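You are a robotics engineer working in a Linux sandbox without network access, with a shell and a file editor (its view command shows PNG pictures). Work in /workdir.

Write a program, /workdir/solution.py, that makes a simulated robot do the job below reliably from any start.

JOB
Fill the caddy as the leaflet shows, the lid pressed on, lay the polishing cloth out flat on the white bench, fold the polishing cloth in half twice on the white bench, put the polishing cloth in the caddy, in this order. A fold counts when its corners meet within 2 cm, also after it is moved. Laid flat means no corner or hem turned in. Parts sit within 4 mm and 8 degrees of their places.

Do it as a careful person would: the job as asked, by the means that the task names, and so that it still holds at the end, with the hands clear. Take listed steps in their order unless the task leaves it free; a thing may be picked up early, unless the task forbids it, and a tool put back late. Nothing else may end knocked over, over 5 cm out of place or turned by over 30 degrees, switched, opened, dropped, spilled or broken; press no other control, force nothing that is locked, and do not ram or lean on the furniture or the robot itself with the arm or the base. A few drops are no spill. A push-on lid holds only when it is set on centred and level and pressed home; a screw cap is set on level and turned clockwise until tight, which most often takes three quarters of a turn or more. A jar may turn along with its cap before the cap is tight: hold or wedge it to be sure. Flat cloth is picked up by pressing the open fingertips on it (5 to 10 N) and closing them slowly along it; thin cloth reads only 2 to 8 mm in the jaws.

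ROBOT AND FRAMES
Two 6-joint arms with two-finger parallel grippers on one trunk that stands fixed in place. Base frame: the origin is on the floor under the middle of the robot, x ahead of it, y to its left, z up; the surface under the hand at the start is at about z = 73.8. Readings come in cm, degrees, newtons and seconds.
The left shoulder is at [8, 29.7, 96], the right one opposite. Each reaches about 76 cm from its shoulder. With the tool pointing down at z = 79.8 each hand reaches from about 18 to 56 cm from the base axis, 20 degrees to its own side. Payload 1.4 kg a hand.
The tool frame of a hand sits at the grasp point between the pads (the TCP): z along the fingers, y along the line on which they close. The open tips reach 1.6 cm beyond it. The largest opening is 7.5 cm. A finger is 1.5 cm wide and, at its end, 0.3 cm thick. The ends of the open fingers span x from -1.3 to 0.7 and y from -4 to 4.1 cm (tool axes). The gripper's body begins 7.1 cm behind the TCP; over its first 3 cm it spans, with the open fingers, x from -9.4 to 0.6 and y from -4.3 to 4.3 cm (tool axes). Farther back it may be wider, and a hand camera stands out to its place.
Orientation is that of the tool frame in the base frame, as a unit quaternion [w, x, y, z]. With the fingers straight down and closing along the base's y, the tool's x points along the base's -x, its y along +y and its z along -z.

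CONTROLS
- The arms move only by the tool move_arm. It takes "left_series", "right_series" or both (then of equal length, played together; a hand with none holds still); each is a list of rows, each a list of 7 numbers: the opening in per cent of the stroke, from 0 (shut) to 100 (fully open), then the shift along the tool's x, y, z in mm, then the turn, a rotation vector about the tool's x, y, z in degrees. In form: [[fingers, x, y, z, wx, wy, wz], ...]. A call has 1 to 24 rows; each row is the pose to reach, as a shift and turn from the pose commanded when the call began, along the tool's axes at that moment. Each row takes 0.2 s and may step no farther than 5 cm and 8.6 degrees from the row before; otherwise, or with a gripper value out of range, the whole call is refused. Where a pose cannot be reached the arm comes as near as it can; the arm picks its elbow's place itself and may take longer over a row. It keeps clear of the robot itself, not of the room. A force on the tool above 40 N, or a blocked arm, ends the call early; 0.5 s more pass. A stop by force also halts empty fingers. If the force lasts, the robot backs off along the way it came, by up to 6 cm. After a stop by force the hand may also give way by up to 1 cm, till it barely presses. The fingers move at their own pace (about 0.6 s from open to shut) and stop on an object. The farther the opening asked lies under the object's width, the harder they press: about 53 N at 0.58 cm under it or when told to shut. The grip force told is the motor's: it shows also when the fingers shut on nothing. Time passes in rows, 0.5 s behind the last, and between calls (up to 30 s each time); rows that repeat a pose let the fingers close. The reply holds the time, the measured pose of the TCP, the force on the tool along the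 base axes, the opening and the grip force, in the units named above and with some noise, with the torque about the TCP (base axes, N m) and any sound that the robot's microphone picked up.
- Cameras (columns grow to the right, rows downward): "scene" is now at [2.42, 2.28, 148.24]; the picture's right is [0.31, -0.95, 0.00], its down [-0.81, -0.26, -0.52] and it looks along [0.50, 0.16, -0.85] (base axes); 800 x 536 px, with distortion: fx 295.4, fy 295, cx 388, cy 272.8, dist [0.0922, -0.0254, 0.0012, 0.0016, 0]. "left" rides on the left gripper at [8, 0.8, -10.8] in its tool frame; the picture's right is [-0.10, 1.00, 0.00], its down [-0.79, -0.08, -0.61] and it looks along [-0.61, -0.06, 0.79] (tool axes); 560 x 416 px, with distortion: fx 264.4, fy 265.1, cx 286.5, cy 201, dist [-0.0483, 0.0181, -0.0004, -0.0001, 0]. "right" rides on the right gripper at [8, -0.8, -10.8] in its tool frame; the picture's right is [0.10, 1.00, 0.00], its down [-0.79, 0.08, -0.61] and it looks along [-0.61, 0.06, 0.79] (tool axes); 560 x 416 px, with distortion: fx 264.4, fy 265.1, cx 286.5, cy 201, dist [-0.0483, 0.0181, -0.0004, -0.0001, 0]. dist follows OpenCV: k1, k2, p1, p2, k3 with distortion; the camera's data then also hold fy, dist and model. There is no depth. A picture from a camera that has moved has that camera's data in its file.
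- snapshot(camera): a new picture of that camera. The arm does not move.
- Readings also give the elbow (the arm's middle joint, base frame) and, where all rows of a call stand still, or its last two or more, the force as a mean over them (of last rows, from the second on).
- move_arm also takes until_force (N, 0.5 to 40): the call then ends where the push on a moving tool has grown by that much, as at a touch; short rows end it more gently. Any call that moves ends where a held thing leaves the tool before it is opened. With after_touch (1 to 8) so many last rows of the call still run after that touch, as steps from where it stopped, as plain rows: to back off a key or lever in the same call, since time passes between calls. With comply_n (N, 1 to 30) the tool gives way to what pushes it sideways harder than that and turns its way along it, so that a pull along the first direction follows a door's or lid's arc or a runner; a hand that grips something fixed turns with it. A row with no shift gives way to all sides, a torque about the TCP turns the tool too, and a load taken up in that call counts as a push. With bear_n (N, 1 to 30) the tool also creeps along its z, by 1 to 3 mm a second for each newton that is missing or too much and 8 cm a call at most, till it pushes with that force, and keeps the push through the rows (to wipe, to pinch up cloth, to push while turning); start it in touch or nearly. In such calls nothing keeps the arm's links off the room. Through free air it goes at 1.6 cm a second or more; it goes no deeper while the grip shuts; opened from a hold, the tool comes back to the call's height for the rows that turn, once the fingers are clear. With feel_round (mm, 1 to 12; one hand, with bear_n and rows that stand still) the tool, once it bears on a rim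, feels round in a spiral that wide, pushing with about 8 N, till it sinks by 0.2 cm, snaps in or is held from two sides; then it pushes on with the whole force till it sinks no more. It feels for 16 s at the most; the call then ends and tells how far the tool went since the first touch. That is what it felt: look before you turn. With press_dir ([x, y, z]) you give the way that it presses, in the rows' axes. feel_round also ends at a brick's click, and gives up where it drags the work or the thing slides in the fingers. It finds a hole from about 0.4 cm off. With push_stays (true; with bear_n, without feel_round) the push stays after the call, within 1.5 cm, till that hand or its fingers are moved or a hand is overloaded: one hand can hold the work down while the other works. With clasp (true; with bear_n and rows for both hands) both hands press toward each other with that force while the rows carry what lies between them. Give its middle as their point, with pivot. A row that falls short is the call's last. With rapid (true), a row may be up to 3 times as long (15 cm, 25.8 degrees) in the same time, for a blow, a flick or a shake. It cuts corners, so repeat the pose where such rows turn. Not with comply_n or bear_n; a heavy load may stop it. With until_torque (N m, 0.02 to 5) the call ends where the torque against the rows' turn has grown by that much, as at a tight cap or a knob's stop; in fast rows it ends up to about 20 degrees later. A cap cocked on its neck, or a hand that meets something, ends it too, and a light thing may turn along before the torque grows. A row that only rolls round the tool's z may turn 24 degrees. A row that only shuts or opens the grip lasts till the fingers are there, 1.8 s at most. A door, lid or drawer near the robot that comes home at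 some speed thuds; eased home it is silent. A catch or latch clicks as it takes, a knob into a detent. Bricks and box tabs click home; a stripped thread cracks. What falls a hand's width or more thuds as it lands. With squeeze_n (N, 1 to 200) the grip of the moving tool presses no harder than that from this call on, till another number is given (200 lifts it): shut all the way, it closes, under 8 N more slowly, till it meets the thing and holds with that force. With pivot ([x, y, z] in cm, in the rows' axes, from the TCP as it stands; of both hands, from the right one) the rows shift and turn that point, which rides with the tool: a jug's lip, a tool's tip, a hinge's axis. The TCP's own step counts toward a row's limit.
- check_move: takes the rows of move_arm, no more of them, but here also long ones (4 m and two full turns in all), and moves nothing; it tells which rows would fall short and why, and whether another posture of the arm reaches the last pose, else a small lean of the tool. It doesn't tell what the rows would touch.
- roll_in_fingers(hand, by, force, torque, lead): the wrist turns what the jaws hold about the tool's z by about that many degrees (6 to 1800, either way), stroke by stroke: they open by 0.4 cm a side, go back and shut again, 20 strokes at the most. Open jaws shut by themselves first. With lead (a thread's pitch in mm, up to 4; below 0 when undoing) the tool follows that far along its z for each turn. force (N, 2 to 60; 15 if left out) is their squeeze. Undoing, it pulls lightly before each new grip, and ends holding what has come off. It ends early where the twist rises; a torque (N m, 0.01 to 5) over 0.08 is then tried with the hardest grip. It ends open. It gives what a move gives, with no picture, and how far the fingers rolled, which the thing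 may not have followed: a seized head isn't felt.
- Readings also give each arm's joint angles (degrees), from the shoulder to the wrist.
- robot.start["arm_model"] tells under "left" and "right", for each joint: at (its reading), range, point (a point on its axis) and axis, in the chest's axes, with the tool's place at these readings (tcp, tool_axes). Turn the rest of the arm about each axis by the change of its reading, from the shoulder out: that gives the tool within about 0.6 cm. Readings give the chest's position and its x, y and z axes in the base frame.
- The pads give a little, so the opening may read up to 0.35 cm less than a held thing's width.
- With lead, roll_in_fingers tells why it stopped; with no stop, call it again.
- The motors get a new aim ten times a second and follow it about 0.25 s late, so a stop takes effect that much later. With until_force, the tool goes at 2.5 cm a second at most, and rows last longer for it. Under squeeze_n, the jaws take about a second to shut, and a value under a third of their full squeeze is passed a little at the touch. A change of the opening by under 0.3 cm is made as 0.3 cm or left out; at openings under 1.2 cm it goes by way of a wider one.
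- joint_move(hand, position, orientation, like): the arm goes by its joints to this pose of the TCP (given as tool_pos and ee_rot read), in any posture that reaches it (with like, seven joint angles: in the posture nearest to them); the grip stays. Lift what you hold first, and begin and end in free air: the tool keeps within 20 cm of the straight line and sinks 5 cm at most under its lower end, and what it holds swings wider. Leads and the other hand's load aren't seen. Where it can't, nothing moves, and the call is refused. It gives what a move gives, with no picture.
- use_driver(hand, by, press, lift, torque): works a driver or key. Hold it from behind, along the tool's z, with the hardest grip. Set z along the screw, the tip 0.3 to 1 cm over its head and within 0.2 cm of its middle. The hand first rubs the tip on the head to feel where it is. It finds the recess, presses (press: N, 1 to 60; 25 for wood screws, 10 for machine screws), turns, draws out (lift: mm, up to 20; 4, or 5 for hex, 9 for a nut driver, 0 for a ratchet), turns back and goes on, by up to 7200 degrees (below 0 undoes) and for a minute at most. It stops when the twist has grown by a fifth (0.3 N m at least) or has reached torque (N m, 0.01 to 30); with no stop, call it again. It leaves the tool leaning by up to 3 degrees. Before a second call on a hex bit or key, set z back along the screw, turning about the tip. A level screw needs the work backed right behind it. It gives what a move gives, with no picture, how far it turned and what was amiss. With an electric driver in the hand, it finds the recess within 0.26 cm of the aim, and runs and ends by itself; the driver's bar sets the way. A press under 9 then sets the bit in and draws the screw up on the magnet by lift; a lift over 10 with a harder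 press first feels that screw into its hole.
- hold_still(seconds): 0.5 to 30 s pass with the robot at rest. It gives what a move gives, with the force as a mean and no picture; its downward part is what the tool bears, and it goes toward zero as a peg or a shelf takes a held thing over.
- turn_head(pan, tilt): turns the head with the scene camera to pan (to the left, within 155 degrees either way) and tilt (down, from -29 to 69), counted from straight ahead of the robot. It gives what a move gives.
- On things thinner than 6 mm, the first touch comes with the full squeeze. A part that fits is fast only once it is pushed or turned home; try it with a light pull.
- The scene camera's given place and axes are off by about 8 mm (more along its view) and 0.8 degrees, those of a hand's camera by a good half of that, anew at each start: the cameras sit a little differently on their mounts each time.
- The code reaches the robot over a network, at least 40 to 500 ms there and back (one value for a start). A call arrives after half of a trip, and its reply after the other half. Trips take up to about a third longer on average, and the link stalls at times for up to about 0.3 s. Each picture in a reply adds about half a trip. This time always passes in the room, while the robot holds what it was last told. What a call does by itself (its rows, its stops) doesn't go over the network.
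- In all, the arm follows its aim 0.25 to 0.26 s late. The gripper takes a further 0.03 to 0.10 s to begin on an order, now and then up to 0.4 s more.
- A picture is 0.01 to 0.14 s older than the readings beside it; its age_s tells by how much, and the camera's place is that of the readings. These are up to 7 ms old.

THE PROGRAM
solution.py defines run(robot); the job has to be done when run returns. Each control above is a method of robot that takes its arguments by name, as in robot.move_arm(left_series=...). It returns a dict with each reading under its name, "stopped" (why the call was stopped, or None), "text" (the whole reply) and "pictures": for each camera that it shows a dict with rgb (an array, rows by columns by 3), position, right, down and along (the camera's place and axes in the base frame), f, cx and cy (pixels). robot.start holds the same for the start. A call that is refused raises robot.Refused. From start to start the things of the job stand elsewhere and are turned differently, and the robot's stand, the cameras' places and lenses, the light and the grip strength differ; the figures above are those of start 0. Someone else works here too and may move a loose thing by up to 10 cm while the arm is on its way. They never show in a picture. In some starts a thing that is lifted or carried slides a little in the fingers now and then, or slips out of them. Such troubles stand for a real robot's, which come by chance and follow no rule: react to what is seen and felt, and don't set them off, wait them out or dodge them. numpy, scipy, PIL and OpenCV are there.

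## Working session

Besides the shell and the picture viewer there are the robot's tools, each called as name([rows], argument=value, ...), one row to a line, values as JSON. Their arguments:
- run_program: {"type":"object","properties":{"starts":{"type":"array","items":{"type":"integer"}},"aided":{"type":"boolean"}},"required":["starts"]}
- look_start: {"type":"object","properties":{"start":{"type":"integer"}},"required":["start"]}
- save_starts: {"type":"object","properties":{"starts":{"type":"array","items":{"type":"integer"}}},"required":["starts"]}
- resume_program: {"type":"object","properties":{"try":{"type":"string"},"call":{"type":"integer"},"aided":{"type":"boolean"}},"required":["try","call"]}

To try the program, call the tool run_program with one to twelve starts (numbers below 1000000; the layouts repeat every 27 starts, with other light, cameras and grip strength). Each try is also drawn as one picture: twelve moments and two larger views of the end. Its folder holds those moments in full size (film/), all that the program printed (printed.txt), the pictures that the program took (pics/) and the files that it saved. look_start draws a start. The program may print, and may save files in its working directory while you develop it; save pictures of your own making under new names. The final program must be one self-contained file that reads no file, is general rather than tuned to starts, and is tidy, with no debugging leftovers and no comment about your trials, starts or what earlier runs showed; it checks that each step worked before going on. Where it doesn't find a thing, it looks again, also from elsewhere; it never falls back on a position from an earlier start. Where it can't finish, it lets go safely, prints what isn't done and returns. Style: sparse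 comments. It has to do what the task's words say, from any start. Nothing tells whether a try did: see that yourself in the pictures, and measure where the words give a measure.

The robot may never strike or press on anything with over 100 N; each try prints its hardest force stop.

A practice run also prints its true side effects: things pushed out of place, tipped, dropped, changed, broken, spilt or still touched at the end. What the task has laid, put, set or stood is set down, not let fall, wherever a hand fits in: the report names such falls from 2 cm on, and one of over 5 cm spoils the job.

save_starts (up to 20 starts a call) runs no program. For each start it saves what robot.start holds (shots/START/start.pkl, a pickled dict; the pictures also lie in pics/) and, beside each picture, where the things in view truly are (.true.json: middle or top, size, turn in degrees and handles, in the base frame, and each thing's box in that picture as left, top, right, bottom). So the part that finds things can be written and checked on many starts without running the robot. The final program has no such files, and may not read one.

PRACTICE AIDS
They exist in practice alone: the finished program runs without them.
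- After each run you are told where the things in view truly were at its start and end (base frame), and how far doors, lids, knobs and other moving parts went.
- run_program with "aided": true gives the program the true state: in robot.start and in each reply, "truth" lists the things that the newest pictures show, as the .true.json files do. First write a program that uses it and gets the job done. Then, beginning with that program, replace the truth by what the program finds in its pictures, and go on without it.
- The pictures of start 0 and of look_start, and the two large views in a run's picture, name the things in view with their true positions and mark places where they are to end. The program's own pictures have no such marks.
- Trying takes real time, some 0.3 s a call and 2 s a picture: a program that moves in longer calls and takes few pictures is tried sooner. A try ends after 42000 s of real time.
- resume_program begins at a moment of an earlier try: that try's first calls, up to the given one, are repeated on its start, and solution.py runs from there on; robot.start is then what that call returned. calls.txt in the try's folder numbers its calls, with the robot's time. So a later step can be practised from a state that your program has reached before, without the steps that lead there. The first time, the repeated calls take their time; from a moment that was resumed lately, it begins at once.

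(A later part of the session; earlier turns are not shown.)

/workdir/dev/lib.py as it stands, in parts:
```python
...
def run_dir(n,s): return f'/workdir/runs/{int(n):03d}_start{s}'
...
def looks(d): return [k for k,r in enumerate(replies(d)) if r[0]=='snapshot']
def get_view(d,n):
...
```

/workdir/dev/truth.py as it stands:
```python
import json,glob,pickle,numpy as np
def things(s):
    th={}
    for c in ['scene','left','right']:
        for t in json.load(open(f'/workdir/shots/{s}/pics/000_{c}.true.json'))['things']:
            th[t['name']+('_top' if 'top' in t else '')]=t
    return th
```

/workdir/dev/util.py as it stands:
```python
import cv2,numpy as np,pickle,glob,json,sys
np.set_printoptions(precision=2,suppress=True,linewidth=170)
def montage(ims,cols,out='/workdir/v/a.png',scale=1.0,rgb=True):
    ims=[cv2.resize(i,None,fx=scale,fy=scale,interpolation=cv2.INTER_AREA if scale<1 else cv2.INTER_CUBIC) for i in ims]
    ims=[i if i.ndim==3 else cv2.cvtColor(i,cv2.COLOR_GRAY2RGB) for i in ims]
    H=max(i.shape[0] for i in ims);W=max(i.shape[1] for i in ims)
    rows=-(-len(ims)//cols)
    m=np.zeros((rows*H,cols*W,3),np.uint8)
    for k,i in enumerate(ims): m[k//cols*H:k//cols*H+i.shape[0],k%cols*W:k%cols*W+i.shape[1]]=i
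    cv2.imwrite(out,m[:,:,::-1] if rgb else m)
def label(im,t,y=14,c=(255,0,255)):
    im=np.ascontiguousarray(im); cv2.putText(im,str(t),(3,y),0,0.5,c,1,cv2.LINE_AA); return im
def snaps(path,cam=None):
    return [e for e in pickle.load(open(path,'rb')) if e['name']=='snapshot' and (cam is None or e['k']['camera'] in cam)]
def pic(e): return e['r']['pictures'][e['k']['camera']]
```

run_program(starts=[54,55,56,57,58,59,62,63,71,72,77,53], aided=true)

```text
start 54: the program ran to its end; ended at 1938 s after 899 calls; force stops 0; side effects: none; picture: runs/070_start54/film.png
truly, at the start (base frame, cm): caddy middle [47.7, -22.0, 76.3], turned -82.0 degrees; beeswax tin middle [57.6, 19.8, 77.0], turned 144.0 degrees; round wax brush middle [45.8, 0.0, 80.3], turned -113.0 degrees; small oil flask middle [63.8, 9.1, 78.9], turned -163.0 degrees; cork block middle [33.8, 10.0, 77.2], turned 8.0 degrees; tin lid middle [48.9, 9.8, 75.3], turned -8.0 degrees; polishing cloth middle [41.7, 37.4, 76.9], its own corners [[45.5, 33.4, 74.9], [49.9, 39.1, 76.6], [38.7, 40.0, 79.7], [29.1, 34.1, 74.9]], 22% lying open; white bench top [58.6, 9.8, 74.8], turned -81.0 degrees; caddy top [43.8, -22.5, 75.4], turned -82.0 degrees; brush stand middle [53.8, -4.1, 76.0], turned -81.0 degrees
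truly, at the end (base frame, cm): caddy middle [47.7, -21.9, 76.3], turned -82.0 degrees; beeswax tin middle [57.4, -13.3, 77.6], turned 122.0 degrees; round wax brush middle [58.2, -18.4, 80.9], turned -136.0 degrees; small oil flask middle [58.8, -22.8, 79.5], turned 24.0 degrees; cork block middle [59.5, -28.3, 77.8], turned -84.0 degrees; tin lid middle [57.4, -13.3, 79.5], turned -27.0 degrees; polishing cloth middle [56.7, 23.7, 75.8], its own corners [[50.3, 8.2, 75.1], [65.4, 27.2, 74.9], [47.3, 39.4, 76.2], [59.0, 27.1, 76.7]], 32% lying open; white bench top [58.6, 9.8, 74.8], turned -81.0 degrees; caddy top [43.7, -22.5, 75.4], turned -82.0 degrees
KeyError: 'enough'
tin@64 lid@115 brush@141 flask@189 cork@242 a24 a31 296:the cloth wasn't where it had been seen a29 a39 363:the cloth wasn't gripped a40 a96 a96 F49 G26 a32 a26 a85 a98 a98 F52 a53 a61 a43 a46 a30 a33 real 4586s

start 55: the program ran to its end; ended at 1469 s after 755 calls; force stops 0; side effects: none; picture: runs/070_start55/film.png
truly, at the start (base frame, cm): caddy middle [57.6, -25.3, 75.3], turned 84.0 degrees; beeswax tin middle [39.9, 17.4, 76.0], turned 6.0 degrees; round wax brush middle [66.3, 0.0, 79.3], turned 35.0 degrees; small oil flask middle [38.0, -6.7, 77.9], turned 163.0 degrees; cork block middle [42.2, 6.4, 76.2], turned 29.0 degrees; tin lid middle [54.7, 7.5, 74.3], turned -123.0 degrees; polishing cloth middle [43.7, 34.3, 76.2], its own corners [[47.2, 31.8, 73.9], [53.9, 35.9, 75.5], [45.5, 39.7, 75.7], [31.7, 33.5, 73.9]], 21% lying open; white bench top [63.7, 6.3, 73.8], turned -85.0 degrees; caddy top [61.6, -25.8, 74.4], turned 84.0 degrees; brush stand middle [63.5, -3.5, 75.0], turned -76.0 degrees
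truly, at the end (base frame, cm): caddy middle [57.6, -25.3, 75.3], turned 84.0 degrees; beeswax tin middle [46.2, -31.5, 76.6], turned -51.0 degrees; round wax brush middle [46.6, -26.3, 79.9], turned 10.0 degrees; small oil flask middle [47.2, -21.7, 78.5], turned 167.0 degrees; cork block middle [47.7, -16.5, 76.8], turned 84.0 degrees; tin lid middle [46.2, -31.5, 78.5], turned -168.0 degrees; polishing cloth middle [53.0, 18.7, 74.5], its own corners [[48.6, 3.6, 74.2], [50.6, 29.4, 73.9], [45.0, 33.1, 73.9], [46.9, 3.9, 73.9]], 48% lying open; white bench top [63.7, 6.3, 73.8], turned -85.0 degrees; caddy top [61.6, -25.8, 74.4], turned 84.0 degrees
KeyError: 'enough'
tin@40 lid@62 brush@81 flask@105 cork@133 a19 138:the cloth wasn't where it had been seen a19 a38 a41 a64 a97 a97 F50 337:a layer of the cloth stayed behind F51 G27 a27 a84 a93 529:the right hand didn't get to the cloth a90 a95 a96 a96 F50 a51 a49 a50 real 3617s

start 56: the program ran to its end; ended at 266 s after 225 calls; force stops 0; side effects: none; picture: runs/070_start56/film.png
truly, at the start (base frame, cm): caddy middle [26.8, -52.5, 74.8], turned 68.0 degrees; beeswax tin middle [38.2, -18.4, 75.5], turned -167.0 degrees; round wax brush middle [53.4, -19.3, 78.8], turned 17.0 degrees; small oil flask middle [28.1, -30.6, 77.4], turned 9.0 degrees; cork block middle [41.6, -31.0, 75.7], turned -120.0 degrees; tin lid middle [34.0, -8.0, 73.8], turned 152.0 degrees; polishing cloth middle [53.7, 6.4, 75.4], its own corners [[54.5, 0.0, 73.4], [61.5, 0.0, 74.7], [57.8, 9.8, 74.2], [43.5, 9.5, 73.4]], 19% lying open; white bench top [52.1, -30.3, 73.3], turned -122.0 degrees; caddy top [30.5, -54.0, 73.9], turned 68.0 degrees; brush stand middle [39.3, -37.7, 74.5], turned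 -122.0 degrees; leaflet middle [64.8, -48.5, 86.5], turned -119.0 degrees
truly, at the end (base frame, cm): caddy middle [26.7, -52.6, 74.8], turned 68.0 degrees; beeswax tin middle [14.0, -55.3, 76.1], turned 101.0 degrees; round wax brush middle [15.9, -50.3, 79.4], turned 23.0 degrees; small oil flask middle [17.5, -46.3, 78.0], turned 86.0 degrees; cork block middle [41.6, -31.0, 75.7], turned -120.0 degrees; tin lid middle [14.0, -55.3, 78.0], turned 50.0 degrees; polishing cloth middle [53.7, 6.4, 75.4], its own corners [[54.5, 0.0, 73.4], [61.5, 0.0, 74.7], [57.8, 9.8, 74.2], [43.5, 9.5, 73.4]], 19% lying open; white bench top [52.1, -30.3, 73.3], turned -122.0 degrees; caddy top [30.4, -54.1, 73.9], turned 68.0 degrees; sawdust sack middle [-10.1, -81.7, 82.4]; black bag middle [-29.1, -73.3, 79.7]; base block middle [-45.7, -74.2, 88.5], turned -96.0 degrees; base block middle [-46.0, -74.3, 85.3], turned -95.0 degrees; base block middle [-46.4, -74.5, 82.1], turned -100.0 degrees; base block middle [-46.7, -74.6, 78.9], turned -93.0 degrees
Stopped, as no hand can bring the cork to its place. Not packed: cork, cloth.
tin@35 lid@58 brush@109 192:the flask didn't go into its pocket flask@223 MEET [ 7.1 14.3] all 20.4 xy 20.4 real 341s

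start 57: the program ran to its end; ended at 762 s after 412 calls; force stops 0; side effects: none; picture: runs/070_start57/film.png
truly, at the start (base frame, cm): caddy middle [38.9, -30.1, 74.6], turned -96.0 degrees; beeswax tin middle [38.7, -8.6, 75.3], turned 177.0 degrees; round wax brush middle [37.3, -0.1, 78.6], turned -103.0 degrees; small oil flask middle [54.3, -4.5, 77.3], turned -39.0 degrees; cork block middle [45.6, -13.1, 75.5], turned -171.0 degrees; tin lid middle [63.9, 1.7, 73.7], turned 84.0 degrees; polishing cloth middle [48.8, 32.1, 75.3], its own corners [[54.7, 28.9, 73.2], [58.0, 35.3, 74.1], [48.8, 36.9, 77.4], [39.2, 24.1, 73.3]], 19% lying open; white bench top [60.6, -2.1, 73.1], turned -96.0 degrees; caddy top [34.9, -29.7, 73.7], turned -96.0 degrees; brush stand middle [52.3, -14.2, 74.3], turned -96.0 degrees
truly, at the end (base frame, cm): caddy middle [38.9, -29.8, 74.6], turned -96.0 degrees; beeswax tin middle [50.5, -24.0, 75.9], turned 168.0 degrees; round wax brush middle [49.8, -29.0, 79.2], turned -141.0 degrees; small oil flask middle [49.4, -33.5, 77.9], turned -15.0 degrees; cork block middle [48.7, -38.8, 76.1], turned 84.0 degrees; tin lid middle [50.5, -24.0, 77.8], turned 77.0 degrees; polishing cloth middle [34.2, -29.4, 74.5], its own corners [[29.9, -21.0, 73.8], [28.6, -21.1, 75.0], [29.2, -21.6, 76.4], [30.3, -21.2, 73.8]], 25% lying open; white bench top [60.6, -2.1, 73.1], turned -96.0 degrees; caddy top [34.9, -29.4, 73.7], turned -96.0 degrees
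18:the tin wasn't where it had been seen tin@48 lid@75 brush@101 flask@126 cork@159 a20 163:the cloth wasn't where it had been seen a20 a39 a68 a98 a98 F51 G26 365:a layer of the cloth stayed behind G25 383:a layer of the cloth stayed behind G25 MEET [0.4 1.6] all 2.9 xy 1.7 real 1689s

start 58: the program ran to its end; ended at 1667 s after 654 calls; force stops 0; side effects: none; picture: runs/070_start58/film.png
truly, at the start (base frame, cm): caddy middle [43.0, -33.7, 75.6], turned -100.0 degrees; beeswax tin middle [32.7, -2.9, 76.3], turned -146.0 degrees; round wax brush middle [33.4, 7.2, 79.6], turned 91.0 degrees; small oil flask middle [59.5, 1.8, 78.2], turned -46.0 degrees; cork block middle [51.6, -3.2, 76.5], turned 156.0 degrees; tin lid middle [61.3, -7.7, 74.6], turned 1.0 degrees; polishing cloth middle [48.0, 27.1, 76.2], its own corners [[50.8, 25.7, 74.2], [57.2, 31.7, 75.7], [47.4, 32.2, 77.3], [33.8, 25.1, 74.2]], 27% lying open; white bench top [59.0, -2.8, 74.1], turned -95.0 degrees; caddy top [39.1, -32.9, 74.7], turned -100.0 degrees; brush stand middle [51.0, -15.2, 75.3], turned -95.0 degrees; leaflet middle [77.3, -15.7, 87.4], turned -90.0 degrees
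truly, at the end (base frame, cm): caddy middle [43.0, -33.7, 75.6], turned -100.0 degrees; beeswax tin middle [54.9, -28.5, 76.9], turned -126.0 degrees; round wax brush middle [53.9, -33.6, 80.2], turned 29.0 degrees; small oil flask middle [53.1, -38.2, 78.8], turned -29.0 degrees; cork block middle [52.1, -43.3, 77.1], turned 79.0 degrees; tin lid middle [54.9, -28.5, 78.8], turned -20.0 degrees; polishing cloth middle [46.7, 9.5, 74.6], its own corners [[60.1, -3.4, 75.6], [50.5, 15.0, 76.3], [33.4, 17.0, 74.2], [32.3, -3.8, 74.2]], 77% lying open; white bench top [59.0, -2.8, 74.1], turned -95.0 degrees; caddy top [39.1, -32.9, 74.7], turned -100.0 degrees
KeyError: 'enough'
hand didn't get to the cloth a78 537:the left hand didn't get to the cloth a78 553:the left hand didn't get to the cloth a78 569:the left hand didn't get to the cloth a78 585:the left hand didn't get to the cloth a78 602:the left hand didn't get to the cloth a78 617:the left hand didn't get to the cloth a78 633:the left hand didn't get to the cloth a78 649:the left hand didn't get to the cloth a78 real 2742s

start 59: the program ran to its end; ended at 826 s after 406 calls; force stops 0; side effects: none; picture: runs/070_start59/film.png
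truly, at the start (base frame, cm): caddy middle [41.3, -33.6, 75.6], turned 82.0 degrees; beeswax tin middle [36.0, -6.9, 76.3], turned -151.0 degrees; round wax brush middle [48.0, -3.4, 79.6], turned -29.0 degrees; small oil flask middle [54.6, -7.8, 78.3], turned 40.0 degrees; cork block middle [49.5, 14.8, 76.5], turned 135.0 degrees; tin lid middle [58.4, 6.0, 74.7], turned -155.0 degrees; polishing cloth middle [47.6, 24.6, 76.0], its own corners [[51.6, 23.0, 74.2], [56.2, 28.1, 76.0], [45.0, 24.9, 78.4], [37.8, 20.8, 74.2]], 24% lying open; white bench top [57.1, -2.8, 74.1], turned -97.0 degrees; caddy top [45.3, -34.2, 74.7], turned 82.0 degrees; brush stand middle [48.7, -14.9, 75.3], turned -97.0 degrees
truly, at the end (base frame, cm): caddy middle [41.3, -33.7, 75.6], turned 81.0 degrees; beeswax tin middle [29.5, -39.2, 76.9], turned 130.0 degrees; round wax brush middle [30.4, -34.1, 80.2], turned -108.0 degrees; small oil flask middle [31.0, -29.6, 78.9], turned -49.0 degrees; cork block middle [32.0, -24.3, 77.1], turned 81.0 degrees; tin lid middle [29.5, -39.2, 78.8], turned 115.0 degrees; polishing cloth middle [44.6, -33.5, 75.4], its own corners [[38.2, -40.8, 76.1], [39.3, -41.1, 75.7], [37.2, -40.3, 75.9], [38.6, -40.1, 75.5]], 25% lying open; white bench top [57.1, -2.8, 74.1], turned -97.0 degrees; caddy top [45.3, -34.3, 74.7], turned 81.0 degrees
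tin@36 lid@71 brush@94 flask@116 cork@160 a25 166:the cloth wasn't where it had been seen a25 a37 a71 a93 a96 a96 F48 G24 MEET [1.2 1.5] all 2.3 xy 2.2 real 1675s

start 62: the program ran to its end; ended at 1723 s after 819 calls; force stops 0; side effects: none; picture: runs/070_start62/film.png
truly, at the start (base frame, cm): caddy middle [43.3, -35.8, 74.8], turned 95.0 degrees; beeswax tin middle [40.4, -9.2, 75.5], turned -154.0 degrees; round wax brush middle [62.6, -11.0, 78.8], turned -18.0 degrees; small oil flask middle [43.5, -20.6, 77.4], turned 171.0 degrees; cork block middle [62.1, 7.3, 75.7], turned 7.0 degrees; tin lid middle [54.2, 1.4, 73.8], turned 74.0 degrees; polishing cloth middle [45.7, 29.8, 75.3], its own corners [[49.3, 26.7, 73.4], [53.8, 34.4, 76.4], [46.0, 34.9, 74.5], [32.7, 26.7, 73.4]], 24% lying open; white bench top [60.1, -1.3, 73.3], turned -88.0 degrees; caddy top [47.2, -35.4, 73.9], turned 95.0 degrees; brush stand middle [53.6, -14.5, 74.5], turned -88.0 degrees
truly, at the end (base frame, cm): caddy middle [43.3, -35.8, 74.8], turned 95.0 degrees; beeswax tin middle [33.1, -43.9, 76.1], turned 151.0 degrees; round wax brush middle [32.6, -38.7, 79.4], turned -82.0 degrees; small oil flask middle [32.3, -34.3, 78.0], turned -144.0 degrees; cork block middle [31.7, -28.9, 76.3], turned -84.0 degrees; tin lid middle [33.1, -43.9, 78.0], turned 10.0 degrees; polishing cloth middle [45.8, 8.5, 73.7], its own corners [[34.7, -6.9, 75.3], [53.2, -2.9, 73.4], [59.1, 23.9, 73.9], [30.7, 21.8, 74.9]], 87% lying open; white bench top [60.1, -1.3, 73.3], turned -88.0 degrees; caddy top [47.2, -35.4, 73.9], turned 95.0 degrees
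KeyError: 'enough'
tin@35 lid@60 brush@80 flask@102 cork@133 a24 145:the right hand didn't get to the cloth a24 a68 a99 a99 F47 G24 a29 a35 a88 a86 465:the cloth wasn't where it had been seen a88 503:the right hand didn't get to the cloth a88 a91 593:the cloth wasn't gripped a91 a93 a58 a54 a93 a90 a88 real 4320s

start 63: the program ran to its end; ended at 137 s after 77 calls; force stops 0; side effects: none; picture: runs/070_start63/film.png
truly, at the start (base frame, cm): caddy middle [50.2, -45.2, 75.3], turned -102.0 degrees; beeswax tin middle [47.3, -7.4, 76.0], turned 157.0 degrees; round wax brush middle [47.3, -15.4, 79.3], turned -65.0 degrees; small oil flask middle [56.3, -12.9, 78.0], turned -119.0 degrees; cork block middle [34.8, -8.0, 76.2], turned -176.0 degrees; tin lid middle [68.1, -7.9, 74.4], turned -56.0 degrees; polishing cloth middle [46.3, 16.8, 75.8], its own corners [[48.3, 12.4, 73.9], [53.8, 18.0, 74.7], [46.2, 22.1, 75.5], [32.5, 16.7, 73.9]], 24% lying open; white bench top [63.6, -11.7, 73.8], turned -99.0 degrees; caddy top [46.3, -44.3, 74.4], turned -102.0 degrees; brush stand middle [54.8, -23.5, 75.0], turned -99.0 degrees
truly, at the end (base frame, cm): caddy middle [50.2, -45.1, 75.3], turned -102.0 degrees; beeswax tin middle [62.1, -40.3, 76.6], turned 86.0 degrees; round wax brush middle [47.3, -15.4, 79.3], turned -65.0 degrees; small oil flask middle [56.3, -12.9, 78.0], turned -119.0 degrees; cork block middle [34.8, -8.0, 76.2], turned -176.0 degrees; tin lid middle [63.0, -40.5, 79.1], turned -69.0 degrees; polishing cloth middle [46.3, 16.8, 75.8], its own corners [[48.3, 12.4, 73.9], [53.8, 18.0, 74.7], [46.2, 22.1, 75.5], [32.5, 16.7, 73.9]], 24% lying open; white bench top [63.6, -11.7, 73.8], turned -99.0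 degrees; caddy top [46.3, -44.3, 74.4], turned -102.0 degrees
Stopped, as no hand can bring the lid to its place. Not packed: lid, brush, flask, cork, cloth.
tin@35 74:the lid wasn't where it had been seen MEET [ 7.9 14.8] all 21.4 xy 21.3 real 157s

start 71: the program ran to its end; ended at 117 s after 71 calls; force stops 0; side effects: none; picture: runs/070_start71/film.png
truly, at the start (base frame, cm): caddy middle [62.8, -28.1, 74.7], turned -90.0 degrees; beeswax tin middle [66.0, 17.3, 75.4], turned -127.0 degrees; round wax brush middle [62.2, 8.5, 78.7], turned 15.0 degrees; small oil flask middle [61.2, -2.3, 77.4], turned 81.0 degrees; cork block middle [52.9, 7.3, 75.6], turned 77.0 degrees; tin lid middle [79.2, -0.9, 73.8], turned 92.0 degrees; polishing cloth middle [60.3, 36.5, 75.6], its own corners [[64.3, 33.0, 73.3], [70.1, 40.2, 74.4], [59.9, 41.4, 78.4], [48.6, 32.5, 73.3]], 19% lying open; white bench top [75.2, 1.7, 73.2], turned -96.0 degrees; caddy top [58.8, -28.1, 73.8], turned -90.0 degrees; black bag middle [21.0, -72.6, 79.6]; sawdust sack middle [41.7, -71.7, 82.4]
truly, at the end (base frame, cm): caddy middle [62.9, -28.0, 74.7], turned -90.0 degrees; beeswax tin middle [73.7, -20.8, 76.0], turned -166.0 degrees; round wax brush middle [62.2, 8.5, 78.7], turned 15.0 degrees; small oil flask middle [61.2, -2.3, 77.4], turned 81.0 degrees; cork block middle [52.9, 7.3, 75.6], turned 77.0 degrees; tin lid middle [79.2, -0.9, 73.8], turned 92.0 degrees; polishing cloth middle [60.3, 36.5, 75.6], its own corners [[64.3, 33.0, 73.3], [70.1, 40.2, 74.4], [59.9, 41.4, 78.4], [48.6, 32.5, 73.3]], 19% lying open; white bench top [75.2, 1.7, 73.2], turned -96.0 degrees; caddy top [58.9, -28.1, 73.8], turned -90.0 degrees
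Stopped, as no hand can bring the lid to its place. Not packed: lid, brush, flask, cork, cloth.
tin@69 MEET [ 9.3 15.3] all 22.9 xy 22.8 real 129s

start 72: the program ran to its end; ended at 183 s after 115 calls; force stops 0; side effects: none; picture: runs/070_start72/film.png
truly, at the start (base frame, cm): caddy middle [62.0, -22.2, 74.9], turned -97.0 degrees; beeswax tin middle [53.6, 7.9, 75.6], turned 12.0 degrees; round wax brush middle [61.1, 12.1, 78.9], turned -81.0 degrees; small oil flask middle [46.2, 0.5, 77.6], turned 24.0 degrees; cork block middle [72.0, 3.5, 75.8], turned 88.0 degrees; tin lid middle [52.7, 18.2, 74.0], turned -174.0 degrees; polishing cloth middle [44.8, 42.1, 76.2], its own corners [[48.8, 40.7, 73.5], [53.4, 47.9, 74.9], [42.4, 46.8, 75.2], [35.7, 33.5, 73.5]], 17% lying open; white bench top [67.4, 12.2, 73.4], turned -81.0 degrees; caddy top [58.0, -21.7, 74.0], turned -97.0 degrees; brush stand middle [62.7, -1.7, 74.6], turned -81.0 degrees
truly, at the end (base frame, cm): caddy middle [61.9, -22.2, 74.9], turned -97.0 degrees; beeswax tin middle [73.4, -16.3, 76.2], turned -6.0 degrees; round wax brush middle [61.1, 12.1, 78.9], turned -81.0 degrees; small oil flask middle [46.2, 0.5, 77.6], turned 24.0 degrees; cork block middle [72.0, 3.5, 75.8], turned 88.0 degrees; tin lid middle [74.7, -16.1, 78.6], turned 149.0 degrees; polishing cloth middle [44.8, 42.1, 76.2], its own corners [[48.8, 40.7, 73.5], [53.4, 47.9, 74.9], [42.4, 46.8, 75.2], [35.7, 33.5, 73.5]], 17% lying open; white bench top [67.4, 12.2, 73.4], turned -81.0 degrees; caddy top [58.0, -21.7, 74.0], turned -97.0 degrees
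Stopped, as the lid wasn't found. Not packed: lid, brush, flask, cork, cloth.
tin@48 95:the lid wasn't where it had been seen MEET [14.9 11.1] all 22.9 xy 22.8 real 202s

start 77: the program ran to its end; ended at 686 s after 418 calls; force stops 0; side effects: none; picture: runs/070_start77/film.png
truly, at the start (base frame, cm): caddy middle [50.2, -30.9, 75.9], turned -76.0 degrees; beeswax tin middle [42.3, -7.9, 76.6], turned 139.0 degrees; round wax brush middle [60.6, 1.8, 79.9], turned 162.0 degrees; small oil flask middle [32.9, -7.2, 78.6], turned -94.0 degrees; cork block middle [51.0, 0.0, 76.8], turned 49.0 degrees; tin lid middle [35.2, 4.2, 75.0], turned 42.0 degrees; polishing cloth middle [39.1, 26.9, 76.7], its own corners [[42.7, 22.6, 74.5], [46.7, 28.2, 75.1], [37.1, 29.2, 79.5], [27.3, 22.1, 74.5]], 22% lying open; white bench top [62.3, 3.7, 74.4], turned -84.0 degrees; caddy top [46.3, -31.8, 75.0], turned -76.0 degrees; brush stand middle [56.8, -10.0, 75.6], turned -84.0 degrees
truly, at the end (base frame, cm): caddy middle [50.1, -30.7, 75.9], turned -77.0 degrees; beeswax tin middle [59.0, -21.3, 77.2], turned 123.0 degrees; round wax brush middle [60.1, -26.3, 80.5], turned 136.0 degrees; small oil flask middle [61.3, -30.7, 79.2], turned 59.0 degrees; cork block middle [62.4, -36.0, 77.4], turned 102.0 degrees; tin lid middle [59.0, -21.3, 79.1], turned -4.0 degrees; polishing cloth middle [45.4, -32.7, 75.6], its own corners [[38.1, -26.7, 75.2], [37.5, -26.8, 75.9], [39.9, -24.6, 75.6], [37.8, -27.4, 75.1]], 27% lying open; white bench top [62.3, 3.7, 74.4], turned -84.0 degrees; caddy top [46.2, -31.7, 75.0], turned -77.0 degrees
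tin@40 lid@73 brush@101 flask@156 cork@179 a23 a72 a93 a98 a98 F49 G26 MEET [0.8 3.3] all 3.5 xy 3.5 real 1517s

start 53: the program ran to its end; ended at 265 s after 171 calls; force stops 0; side effects: none; picture: runs/070_start53/film.png
truly, at the start (base frame, cm): caddy middle [3.4, -59.9, 76.0], turned -136.0 degrees; beeswax tin middle [47.2, -44.2, 76.7], turned -123.0 degrees; round wax brush middle [37.4, -64.0, 80.0], turned -67.0 degrees; small oil flask middle [17.8, -36.0, 78.7], turned 113.0 degrees; cork block middle [34.4, -42.5, 76.9], turned 29.0 degrees; tin lid middle [36.6, -56.4, 75.1], turned -136.0 degrees; polishing cloth middle [49.6, -17.1, 77.2], its own corners [[49.1, -22.8, 74.6], [57.4, -24.6, 75.7], [53.0, -13.2, 77.3], [39.8, -9.6, 74.6]], 19% lying open; white bench top [38.7, -53.9, 74.5], turned -144.0 degrees; caddy top [0.6, -57.0, 75.1], turned -136.0 degrees; brush stand middle [24.1, -55.9, 75.7], turned -144.0 degrees; leaflet middle [41.7, -79.0, 87.8], turned -146.0 degrees
truly, at the end (base frame, cm): caddy middle [3.4, -59.9, 76.0], turned -136.0 degrees; beeswax tin middle [16.0, -62.7, 77.3], turned -169.0 degrees; round wax brush middle [12.3, -66.4, 80.6], turned -94.0 degrees; small oil flask middle [17.8, -36.0, 78.7], turned 113.0 degrees; cork block middle [34.4, -42.5, 76.9], turned 29.0 degrees; tin lid middle [16.0, -62.7, 79.2], turned 118.0 degrees; polishing cloth middle [49.6, -17.1, 77.2], its own corners [[49.1, -22.8, 74.6], [57.4, -24.6, 75.7], [53.0, -13.2, 77.3], [39.8, -9.6, 74.6]], 19% lying open; white bench top [38.7, -53.9, 74.5], turned -144.0 degrees; sawdust sack middle [-38.4, -77.8, 83.7]; black bag middle [-52.8, -62.9, 80.9]
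Stopped, as the flask wasn't found. Not packed: flask, cork, cloth.
tin@38 lid@64 brush@153 MEET [ 8.6 13.9] all 23.2 xy 23.1 real 309s
```

```bash
cd /workdir/dev; for s in 54 55 57 59 62 77; do echo "== $s"; ./lg 70 $s 0 990 zzz 200 | grep 'CLOTH [12]\|sense\|T free\|END\|stayed' | cut -d' ' -f1,3- | sed 's/\[ /[/g; s/ \]/]/g' | cut -c1-150 | grep -v 'T free'; done
```

```text
== 54
434 sense 1.00 1.00
469 CLOTH 1 area 0.49 flaw 0.92 [-1.2 -0.3 0.9 -0.] 0.70 0.70 open 0.49 [0.7 0.1 0.6 0.1] MEET [1.5 0.6] all 29.4 xy 29.4
482 stayed 0.00
494 CLOTH 2 area 0.26 flaw 1.27 [-1.1 0. 0.9 1.7] 1.00 0.50 open 0.26 [0.3 1.7 0.2 0.1] MEET [2.4 2.] all 3.2 xy 2.8
648 sense 1.00 -1.00
682 CLOTH 1 area 0.52 flaw 1.78 [1. 1.6 -0.4 -0.2] 2.70 0.40 open 0.52 [1.2 0.1 0.5 0.1] MEET [2.1 4.6] all 30.9 xy 30.8
== 55
290 sense 1.00 1.00
321 CLOTH 1 area 0.50 flaw 0.43 [0.4 -0.4 0.1 -0.4] 0.60 0.40 open 0.48 [1. 0.3 0.1 1.] MEET [2.4 2.2] all 29.2 xy 29.2
334 stayed 1.00
337 SLIP a layer of the cloth stayed behind
339 CLOTH 1 area 0.51 flaw 0.50 [0.4 0.2 0.1 -0.6] 0.70 0.30 open 0.50 [1.6 0.7 0.1 1.3] MEET [2.6 1.9] all 29.3 xy 29.3
351 stayed 0.00
363 CLOTH 2 area 0.27 flaw 1.21 [1.6 -0.2 0.1 0.5] 1.30 0.20 open 0.26 [1. 1.3 0.1 0.1] MEET [2.3 2.2] all 2.7 xy 2.7
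619 sense 1.00 1.00
650 CLOTH 1 area 0.50 flaw 1.17 [1. 0.1 -1.5 0.6] 0.80 0.60 open 0.48 [0.3 0.1 0.1 0.3] MEET [1.8 1.8] all 29.9 xy 29.9
== 57
293 sense 1.00 1.00
325 CLOTH 1 area 0.51 flaw 0.58 [-0.7 -0.2 0.8 0.1] 0.90 0.30 open 0.50 [0.1 0.1 0.1 0.1] MEET [2.3 2.9] all 30.0 xy 30.0
338 stayed 0.00
350 CLOTH 2 area 0.26 flaw 0.49 [0.1 -0.2 0.2 0.2] 0.70 0.10 open 0.26 [0.1 2. 2.4 0.1] MEET [2.2 2.4] all 2.9 xy 2.4
362 stayed 0.42
365 SLIP a layer of the cloth stayed behind
367 CLOTH 2 area 0.25 flaw 0.55 [-0.5 -0.1 0.3 0.] 0.80 0.20 open 0.26 [0.1 1.7 1.8 0.1] MEET [2. 2.2] all 2.4 xy 2.4
380 stayed 0.67
383 SLIP a layer of the cloth stayed behind
385 CLOTH 2 area 0.25 flaw 0.62 [-0.6 -0.1 0.1 0.1] 0.90 0.40 open 0.26 [0.1 1.7 1.9 0.1] MEET [2.4 0.6] all 2.5 xy 2.4
400 stayed 0.00
412 END MEET [0.4 1.6] all 2.9 xy 1.7
== 59
320 sense 0.99 1.00
351 CLOTH 1 area 0.48 flaw 0.93 [-1.2 0. 0. 0.1] 0.50 0.90 open 0.49 [0.5 0.6 0.8 1.] MEET [0.9 2.4] all 29.1 xy 29.1
365 stayed 0.00
378 CLOTH 2 area 0.24 flaw 0.98 [-1.3 0.1 -0. 0.1] 0.70 0.70 open 0.25 [1.5 1.7 1.1 0.9] MEET [1.2 2.3] all 2.4 xy 2.4
394 stayed 0.00
406 END MEET [1.2 1.5] all 2.3 xy 2.2
== 62
237 sense 1.00 1.00
269 CLOTH 1 area 0.47 flaw 0.94 [-1.2 -0.6 -0.7 0.9] 1.30 0.30 open 0.47 [0.1 0.2 0.7 0.1] MEET [4.5 2.] all 30.9 xy 30.8
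283 stayed 0.00
295 CLOTH 2 area 0.24 flaw 1.31 [-1.7 -0.3 -0.1 1.] 1.00 0.60 open 0.25 [2. 0.5 0.6 0.1] MEET [2.7 0.6] all 2.9 xy 2.6
== 77
306 sense 1.00 1.00
338 CLOTH 1 area 0.49 flaw 1.00 [0.8 -0. -1.3 -0.2] 0.80 0.60 open 0.48 [1.6 0.3 0.1 1.5] MEET [0.7 0.4] all 29.3 xy 29.3
354 stayed 0.00
366 CLOTH 2 area 0.26 flaw 0.46 [0.5 -0.1 0.2 0.1] 0.70 0.20 open 0.26 [1. 1.8 2.2 0.8] MEET [0.5 1.] all 1.8 xy 1.3
406 stayed 0.00
418 END MEET [0.8 3.3] all 3.5 xy 3.5
```

```bash
cd /workdir/dev && for s in 54 55 57 59 62 77; do echo "== $s"; ./lg 70 $s 0 990 zzz 200 | grep ' T half\| T hang\| T down' | cut -d' ' -f1,4- | sed 's/ all.*//; s/\[ /[/g; s/ \]/]/g' | cut -c1-150; done; python - <<'E'
from lib import *
ims=[]
for s,ns in ((54,(434,469,648,682)),(55,(290,321,619,650)),(57,(293,325)),(59,(320,351)),(62,(237,269)),(77,(306,338))):
    for n in ns:
        ims.append(label(cv2.imread(f'{run_dir(70,s)}/c{n}_top.jpg')[10:,30:350,::-1].copy(),f'{s}:{n}'))
montage(ims,6,scale=0.72)
E
```

```text
== 54
451 half 1.98 2.04 [12.5 14.0 1.3] [11.9 -15.1 0.5] [-13.1 -13.9 0.5] [-11.3 15.0 0.1] MEET [23.8 25.]
458 hang 0.79 0.26 [-14.0 1.9 1.7] [13.1 0.3 2.0] [14.8 -1.8 3.0] [-13.8 -0.3 1.5] MEET [2.2 2.9]
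461 down 0.79 0.28 [-14.8 1.5 0.7] [14.2 -0.8 0.1] [14.6 -0.9 0.6] [-14.1 0.3 0.1] MEET [1.5 0.6]
664 half 1.88 2.04 [12.0 -15.0 1.2] [-12.9 -14.0 0.2] [-11.4 15.3 0.1] [12.4 13.7 0.1] MEET [24.9 23.8]
671 hang 0.33 0.20 [-15.2 -1.9 3.6] [-13.0 0.7 1.7] [15.7 -0.1 1.7] [12.5 1.4 1.5] MEET [3.9 3.5]
674 down 0.33 0.20 [-14.7 2.0 1.1] [-13.0 1.4 0.1] [16.0 -1.0 0.5] [11.7 -2.5 0.1] MEET [2.1 4.6]
== 55
304 half 1.84 1.84 [-11.4 -14.9 0.1] [12.6 -12.7 0.7] [11.4 12.9 2.7] [-12.6 14.7 0.1] MEET [24. 24.2]
311 hang 0.28 0.21 [14.5 -1.6 2.7] [12.7 0.9 2.8] [-12.2 2.4 3.3] [-15.1 -1.7 0.1] MEET [3.1 6.]
314 down 0.28 0.21 [14.8 0.2 0.9] [12.5 0.9 0.2] [-12.8 0.0 0.1] [-14.5 -1.1 1.1] MEET [2.4 2.3]
633 half 1.97 1.96 [12.3 14.8 0.1] [11.3 -13.9 1.4] [-11.5 -15.3 0.1] [-12.1 14.4 0.3] MEET [24.4 22.8]
640 hang 0.34 0.26 [-14.5 -1.0 1.7] [13.2 3.1 4.1] [15.3 -0.7 3.7] [-14.0 -1.3 1.5] MEET [0.5 4.3]
643 down 0.34 0.26 [-14.8 0.3 0.3] [14.0 1.5 0.4] [15.1 -0.3 0.1] [-14.3 -1.5 0.2] MEET [1.9 2.2]
== 57
308 half 1.95 1.88 [-11.5 15.1 0.1] [-12.3 -14.6 0.1] [11.9 -14.9 0.8] [11.9 14.4 1.4] MEET [23.5 24.2]
315 hang 0.29 0.25 [-15.1 -0.9 3.9] [14.3 0.1 2.7] [14.7 0.3 2.6] [-13.9 0.5 2.5] MEET [2.3 0.5]
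318 down 0.29 0.25 [-15.1 -0.3 0.1] [14.4 -2.1 0.1] [14.9 0.8 0.1] [-14.2 1.7 0.1] MEET [2.2 2.9]
== 59
333 half 1.96 1.99 [12.5 -14.6 0.1] [-11.9 -14.6 0.1] [-12.3 14.9 0.5] [11.6 14.4 0.1] MEET [24.4 24.]
340 hang 1.15 0.35 [14.4 0.1 0.9] [14.5 -0.0 2.2] [-14.8 -0.3 1.7] [-14.1 0.2 2.7] MEET [1.3 1.3]
343 down 1.15 0.35 [14.4 -1.2 0.5] [14.5 -0.1 0.4] [-14.8 -0.5 0.9] [-14.0 1.8 1.0] MEET [1. 2.4]
== 62
252 half 1.84 1.92 [12.3 -15.2 0.8] [-12.2 -14.3 0.1] [-11.3 15.4 0.3] [11.2 14.2 1.6] MEET [24.5 22.6]
259 hang 0.38 0.28 [15.1 1.0 2.5] [13.9 -0.6 1.8] [-15.4 -1.9 4.0] [-13.6 1.5 2.3] MEET [2.1 4.2]
262 down 0.38 0.28 [15.4 1.9 0.1] [14.0 -2.2 0.4] [-15.5 -0.2 0.5] [-13.8 0.5 0.1] MEET [4.4 1.8]
== 77
320 half 2.01 2.01 [-12.6 14.9 0.1] [-11.7 -14.8 0.1] [12.2 -14.5 0.4] [12.1 14.4 0.1] MEET [24.6 23.9]
327 hang 0.34 0.27 [-14.8 -1.0 2.0] [14.4 0.7 3.3] [14.6 1.1 2.5] [-14.1 -0.8 1.9] MEET [0.7 0.9]
330 down 0.34 0.27 [-14.7 -0.8 1.7] [14.4 0.6 0.3] [14.7 0.4 0.1] [-14.4 -0.2 1.5] MEET [0.7 0.4]
```

View /workdir/v/a.png

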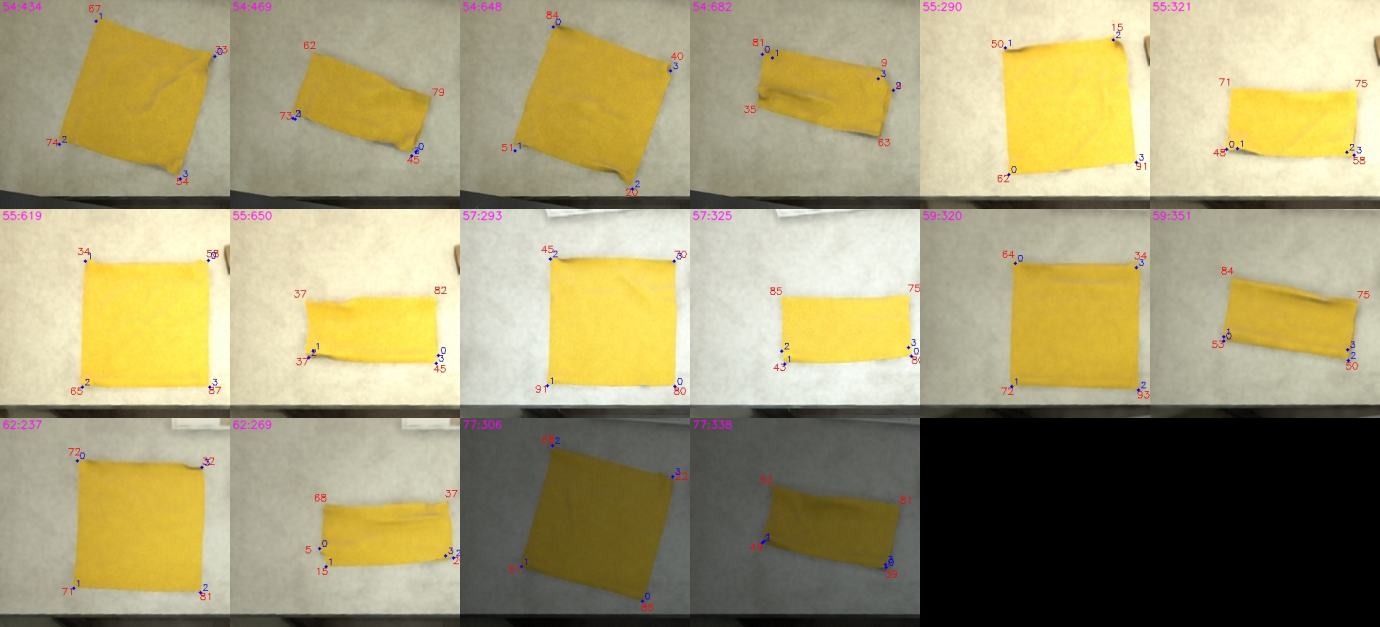

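```bash
cd /workdir/dev && cat ft.py; for r in 52 53 56; do python ft.py $r 0 2>/dev/null | cut -c1-150 | head -24; done
```

```text
import sys,re,glob
n=int(sys.argv[1]); want=sys.argv[2]
for d in sorted(glob.glob(f'/workdir/runs/{n:03d}_start*'),key=lambda d:int(d.split('start')[1])):
    L=[re.sub(' +',' ',l.strip()).replace('[ ','[').replace(' ]',']') for l in open(d+'/log.txt')]
    idx=[i for i,l in enumerate(L) if ' CLOTH ' in l or ' END ' in l]
    for a,b in zip(idx,idx[1:]):
        seg=L[a:b]
        if L[a].split()[3]!=want or not any('DOWN' in l for l in seg): continue
        out=[d.split('start')[1]+':'+L[a].split()[0], 'gaps '+' '.join(l.split()[5] for l in seg if ' pinch ' in l)]
        k=2 if want=='0' else 1
        out+=['st'+l.split('seen-true')[1] for l in seg if 'seen-true' in l][-k:]
        out+=[' '.join(re.findall(r'\d\[[^]]*\]',l))+' |' for l in seg if 'DOWN' in l][-2:]
        out+=[re.search('MEET.*|$',L[b]).group()[5:]]
        print(*out)
0:296 gaps 1.08 0.29 0.00 0.25 st [-0.4 1.3 -0.1] st [2.6 -0. -0.5] 0[-3.4 2.2 0.1] 1[-1.9 2.5 1.1] | 2[-3.2 2. 0.1] 3[-6.3 2.5 0.4] | [1.9 3.1] all 2
1:737 gaps 0.18 0.00 0.26 st [-0.1 -0.1 -0.1] st [0.5 -0.5 -1.1] 0[-2. 2.1 1.] 1[-2.7 1.8 0.1] | 2[-2.7 1.6 0.8] 3[-0.1 2.8 0.5] | [1.2 2.9] all 29.2
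3:297 gaps 0.00 0.19 0.24 st [0.2 0.1 -0.6] st [0.4 -0.1 -0.1] 1[-1.7 1.7 0.4] 2[-2.7 1.7 0.5] | 0[-2.7 2.4 0.3] 3[-2.5 1.1 0.1] | [1.3 1.] all 29.4
4:439 gaps 0.20 0.22 st [-0.3 0.4 -0.5] st [0.9 -0.7 -0.4] 1[-0.4 1.6 0.1] 2[-0.2 2.8 0.7] | 0[-0.2 1.6 0.1] 3[0.3 2. 0.6] | [0.8 1.4] all 28.8
6:416 gaps 0.00 0.25 0.25 st [-0.1 -0.4 -0.1] st [-0.1 -0.1 -0.4] 2[-1.8 2.2 0.3] 3[-2.1 2.1 0.1] | 0[-2.6 1.8 0.1] 1[-2.8 3.1 0.4] | [1.3 0.4] all 29
6:506 gaps 0.06 0.28 0.19 st [0.3 -0.4 -0.1] st [0.3 -0.6 -0.1] 2[-1.5 -0.7 0.1] 3[-2.2 0.8 0.4] | 0[-1. 1. 0.6] 1[-2.1 2.3 0.1] | [1.8 1.7] all 30.1
8:261 gaps 0.21 0.25 st [0. 0.2 -0.1] st [-3.5 -2.5 -0.1] 0[-4. 2.4 0.1] 1[-3.2 2. 0.3] | 2[-2.5 1.1 1.5] 3[-0.4 4.3 0.1] | [1. 4.1] all 29.5
8:492 gaps 0.25 0.27 st [-0. 0.1 -0.1] st [-2. -2.1 -0.1] 0[-3. 1.4 0.1] 1[-2.2 3.6 0.4] | 2[-2.6 2.2 1.] 3[-0.4 3.6 0.1] | [2.4 2.8] all 29.3
8:635 gaps 0.23 1.20 0.27 st [-0. 0.2 -0.1] st [0. -0.2 -0.1] 0[-2. 3.4 0.4] 1[-2.2 1.9 0.1] | 2[-2.2 1.5 0.1] 3[-0.6 1.7 0.3] | [1.6 1.7] all 29.4
9:508 gaps 0.20 0.25 st [0. -1.3 -0.5] st [-1. -0.8 -0.1] 0[-2.3 1.6 0.2] 1[-0.9 2.7 1.5] | 2[-3.8 1.4 0.7] 3[-2.2 1.6 0.1] | [2.2 1.8] all 29.2
10:354 gaps 0.25 0.25 st [-3.5 -2.9 -0.1] st [0. -0.3 -0.5] 2[-1. 4.3 0.1] 3[1.9 5.6 0.1] | 0[-2.3 1.4 0.1] 1[-1.6 1.8 0.3] | [0.9 3.1] all 29.0
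11:298 gaps 0.22 0.25 st [-1.1 -0.1 -1.2] st [0.5 0.2 -0.8] 1[-2.3 2.6 1.2] 2[-2.7 3.7 0.6] | 0[-3.6 1.3 -0.] 3[-3.3 1.8 0.3] | [0.6 1.3] all 28.9
11:539 gaps 0.22 0.25 st [0.1 1.3 -0.5] st [0.6 0.1 -0.7] 1[-1.5 4.3 0.2] 2[-2.4 2.2 0.4] | 0[-2.8 3.2 0.6] 3[-2.9 1.5 0.6] | [1.7 2.3] all 29.6
15:236 gaps 0.23 0.23 st [-1.4 -0.5 -0.1] st [0.2 0.1 -0.3] 2[-1.5 4.5 0.3] 3[-2.2 1.8 0.1] | 0[-1.7 2.1 0.1] 1[-0.9 1.9 0.6] | [0.9 2.9] all 29.2
```

```bash
cd /workdir/dev && ./lg 70 77 338 418 'follow\|route\| obs \|touch' 170 | cut -d' ' -f1,3- | sed 's/\[ /[/g; s/ \]/]/g'; python - <<'E'
from lib import *
d=run_dir(70,77)
ims=[]
for n in looks(d):
    if n>338:
        v=get_view(d,n)
        if v.hand: ims.append(label(v.rgb[0:300,80:480].copy(),str(n)))
print(len(ims));montage(ims[:16],4,scale=0.8)
E
```

```text
338 CLOTH 1 area 0.49 flaw 1.00 [0.8 -0. -1.3 -0.2] 0.80 0.60 open 0.48 [1.6 0.3 0.1 1.5] MEET [0.7 0.4] all 29.3 xy 29.3
338 STAGE s338
338 lay 0.43 l [21 23]>[15 49] roll -2>32 tilt 24 bank 50 lean 13
341 corner [0.3 0.2] seen-true [-0.3 0.1 0.1]
346 ! {'stopped': 'stopped in row 2 (left hand): the held thing left the tool; the commanded pose is now the measure
349 pinch left 1.9/4 0.24 [-6. 24. -6.]
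353 DOWN l z 7.6 0.24 1[-4.7 -0.9 9.2] 2[-4.6 -1.4 8.7] MEET [0.8 0.7] all 22.1 xy 21.0
354 stayed 0.00
356 corner [1.1 -0.5] seen-true [0.6 -1.4 -1.1]
358 corner [-0.9 0.7] seen-true [0.3 -0.6 -1.4]
361 DOWN l z 3.0 0.27 0[-5.3 -1.5 1.4] 1[-4.1 -2.1 2.4] 2[-4.2 -1.2 2.5] 3[-4.7 -1.4 1.2] MEET [0.6 0.9] all 1.6 xy 1.3
364 DOWN l z 9.0 3.94 0[-4.9 -0.1 1.] 1[-3.7 -0.7 1.8] 2[-3.6 0.2 2.2] 3[-4.4 -0.2 0.8] MEET [0.5 1.] all 1.8 xy 1.3
366 CLOTH 2 area 0.26 flaw 0.46 [0.5 -0.1 0.2 0.1] 0.70 0.20 open 0.26 [1. 1.8 2.2 0.8] MEET [0.5 1.] all 1.8 xy 1.3
366 STAGE s366
366 lay 0.01 r [12 46]>[11 77] roll 41>9 tilt 0 bank -50 lean 0
368 corner [0.2 -0.3] seen-true [-0.3 0.1 -0.9]
373 ! {'stopped': 'stopped in row 2 (right hand): the held thing left the tool; the commanded pose is now the measur
376 pinch right 2.2/6 1.33 [85. 0. -8.]
381 corner [0.1 -0.1] seen-true [-0.3 -0.2 -0.4]
386 ! {'stopped': 'stopped in row 2 (right hand): the held thing left the tool; the commanded pose is now the measur
389 pinch right 1.9/6 1.29 [85. 0. -8.]
394 corner [-0.3 -0.6] seen-true [-0.6 -0.1 -0.3]
398 ! {'stopped': 'stopped in row 5 (right hand): the held thing left the tool; the commanded pose is now the measur
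401 pinch right 1.8/0 0.44 [85. 0. -8.]
405 DOWN r z 6.0 0.44 0[-3.7 -1.9 6.7] 1[-4.6 -1.2 6.6] 2[-2.2 -0.7 8.7] 3[-3.9 -2.1 5.9] MEET [0.8 3.3] all 3.6 xy 2.5
406 stayed 0.00
410 DOWN r z 22.7 0.44 0[-0.3 -3.6 22.9] 1[-1. -4.2 22.8] 2[-1. -1.6 25.3] 3[-0.2 -3.6 22.] MEET [0.9 3.6] all 3.9 xy 2.6
413 DOWN r z 2.6 0.41 0[-0.5 -3.5 1.9] 1[-0.8 -4.1 2.4] 2[0.9 -1.5 4.5] 3[-1.1 -3.8 1.] MEET [1.1 3.7] all 4.6 xy 3.1
416 DOWN r z 9.7 4.01 0[-2.4 -3. 0.8] 1[-2.6 -3.6 1.5] 2[-0.2 -1.4 1.2] 3[-3.1 -3.3 0.7] MEET [0.8 3.3] all 3.5 xy 3.5
418 END MEET [0.8 3.3] all 3.5 xy 3.5
16
```

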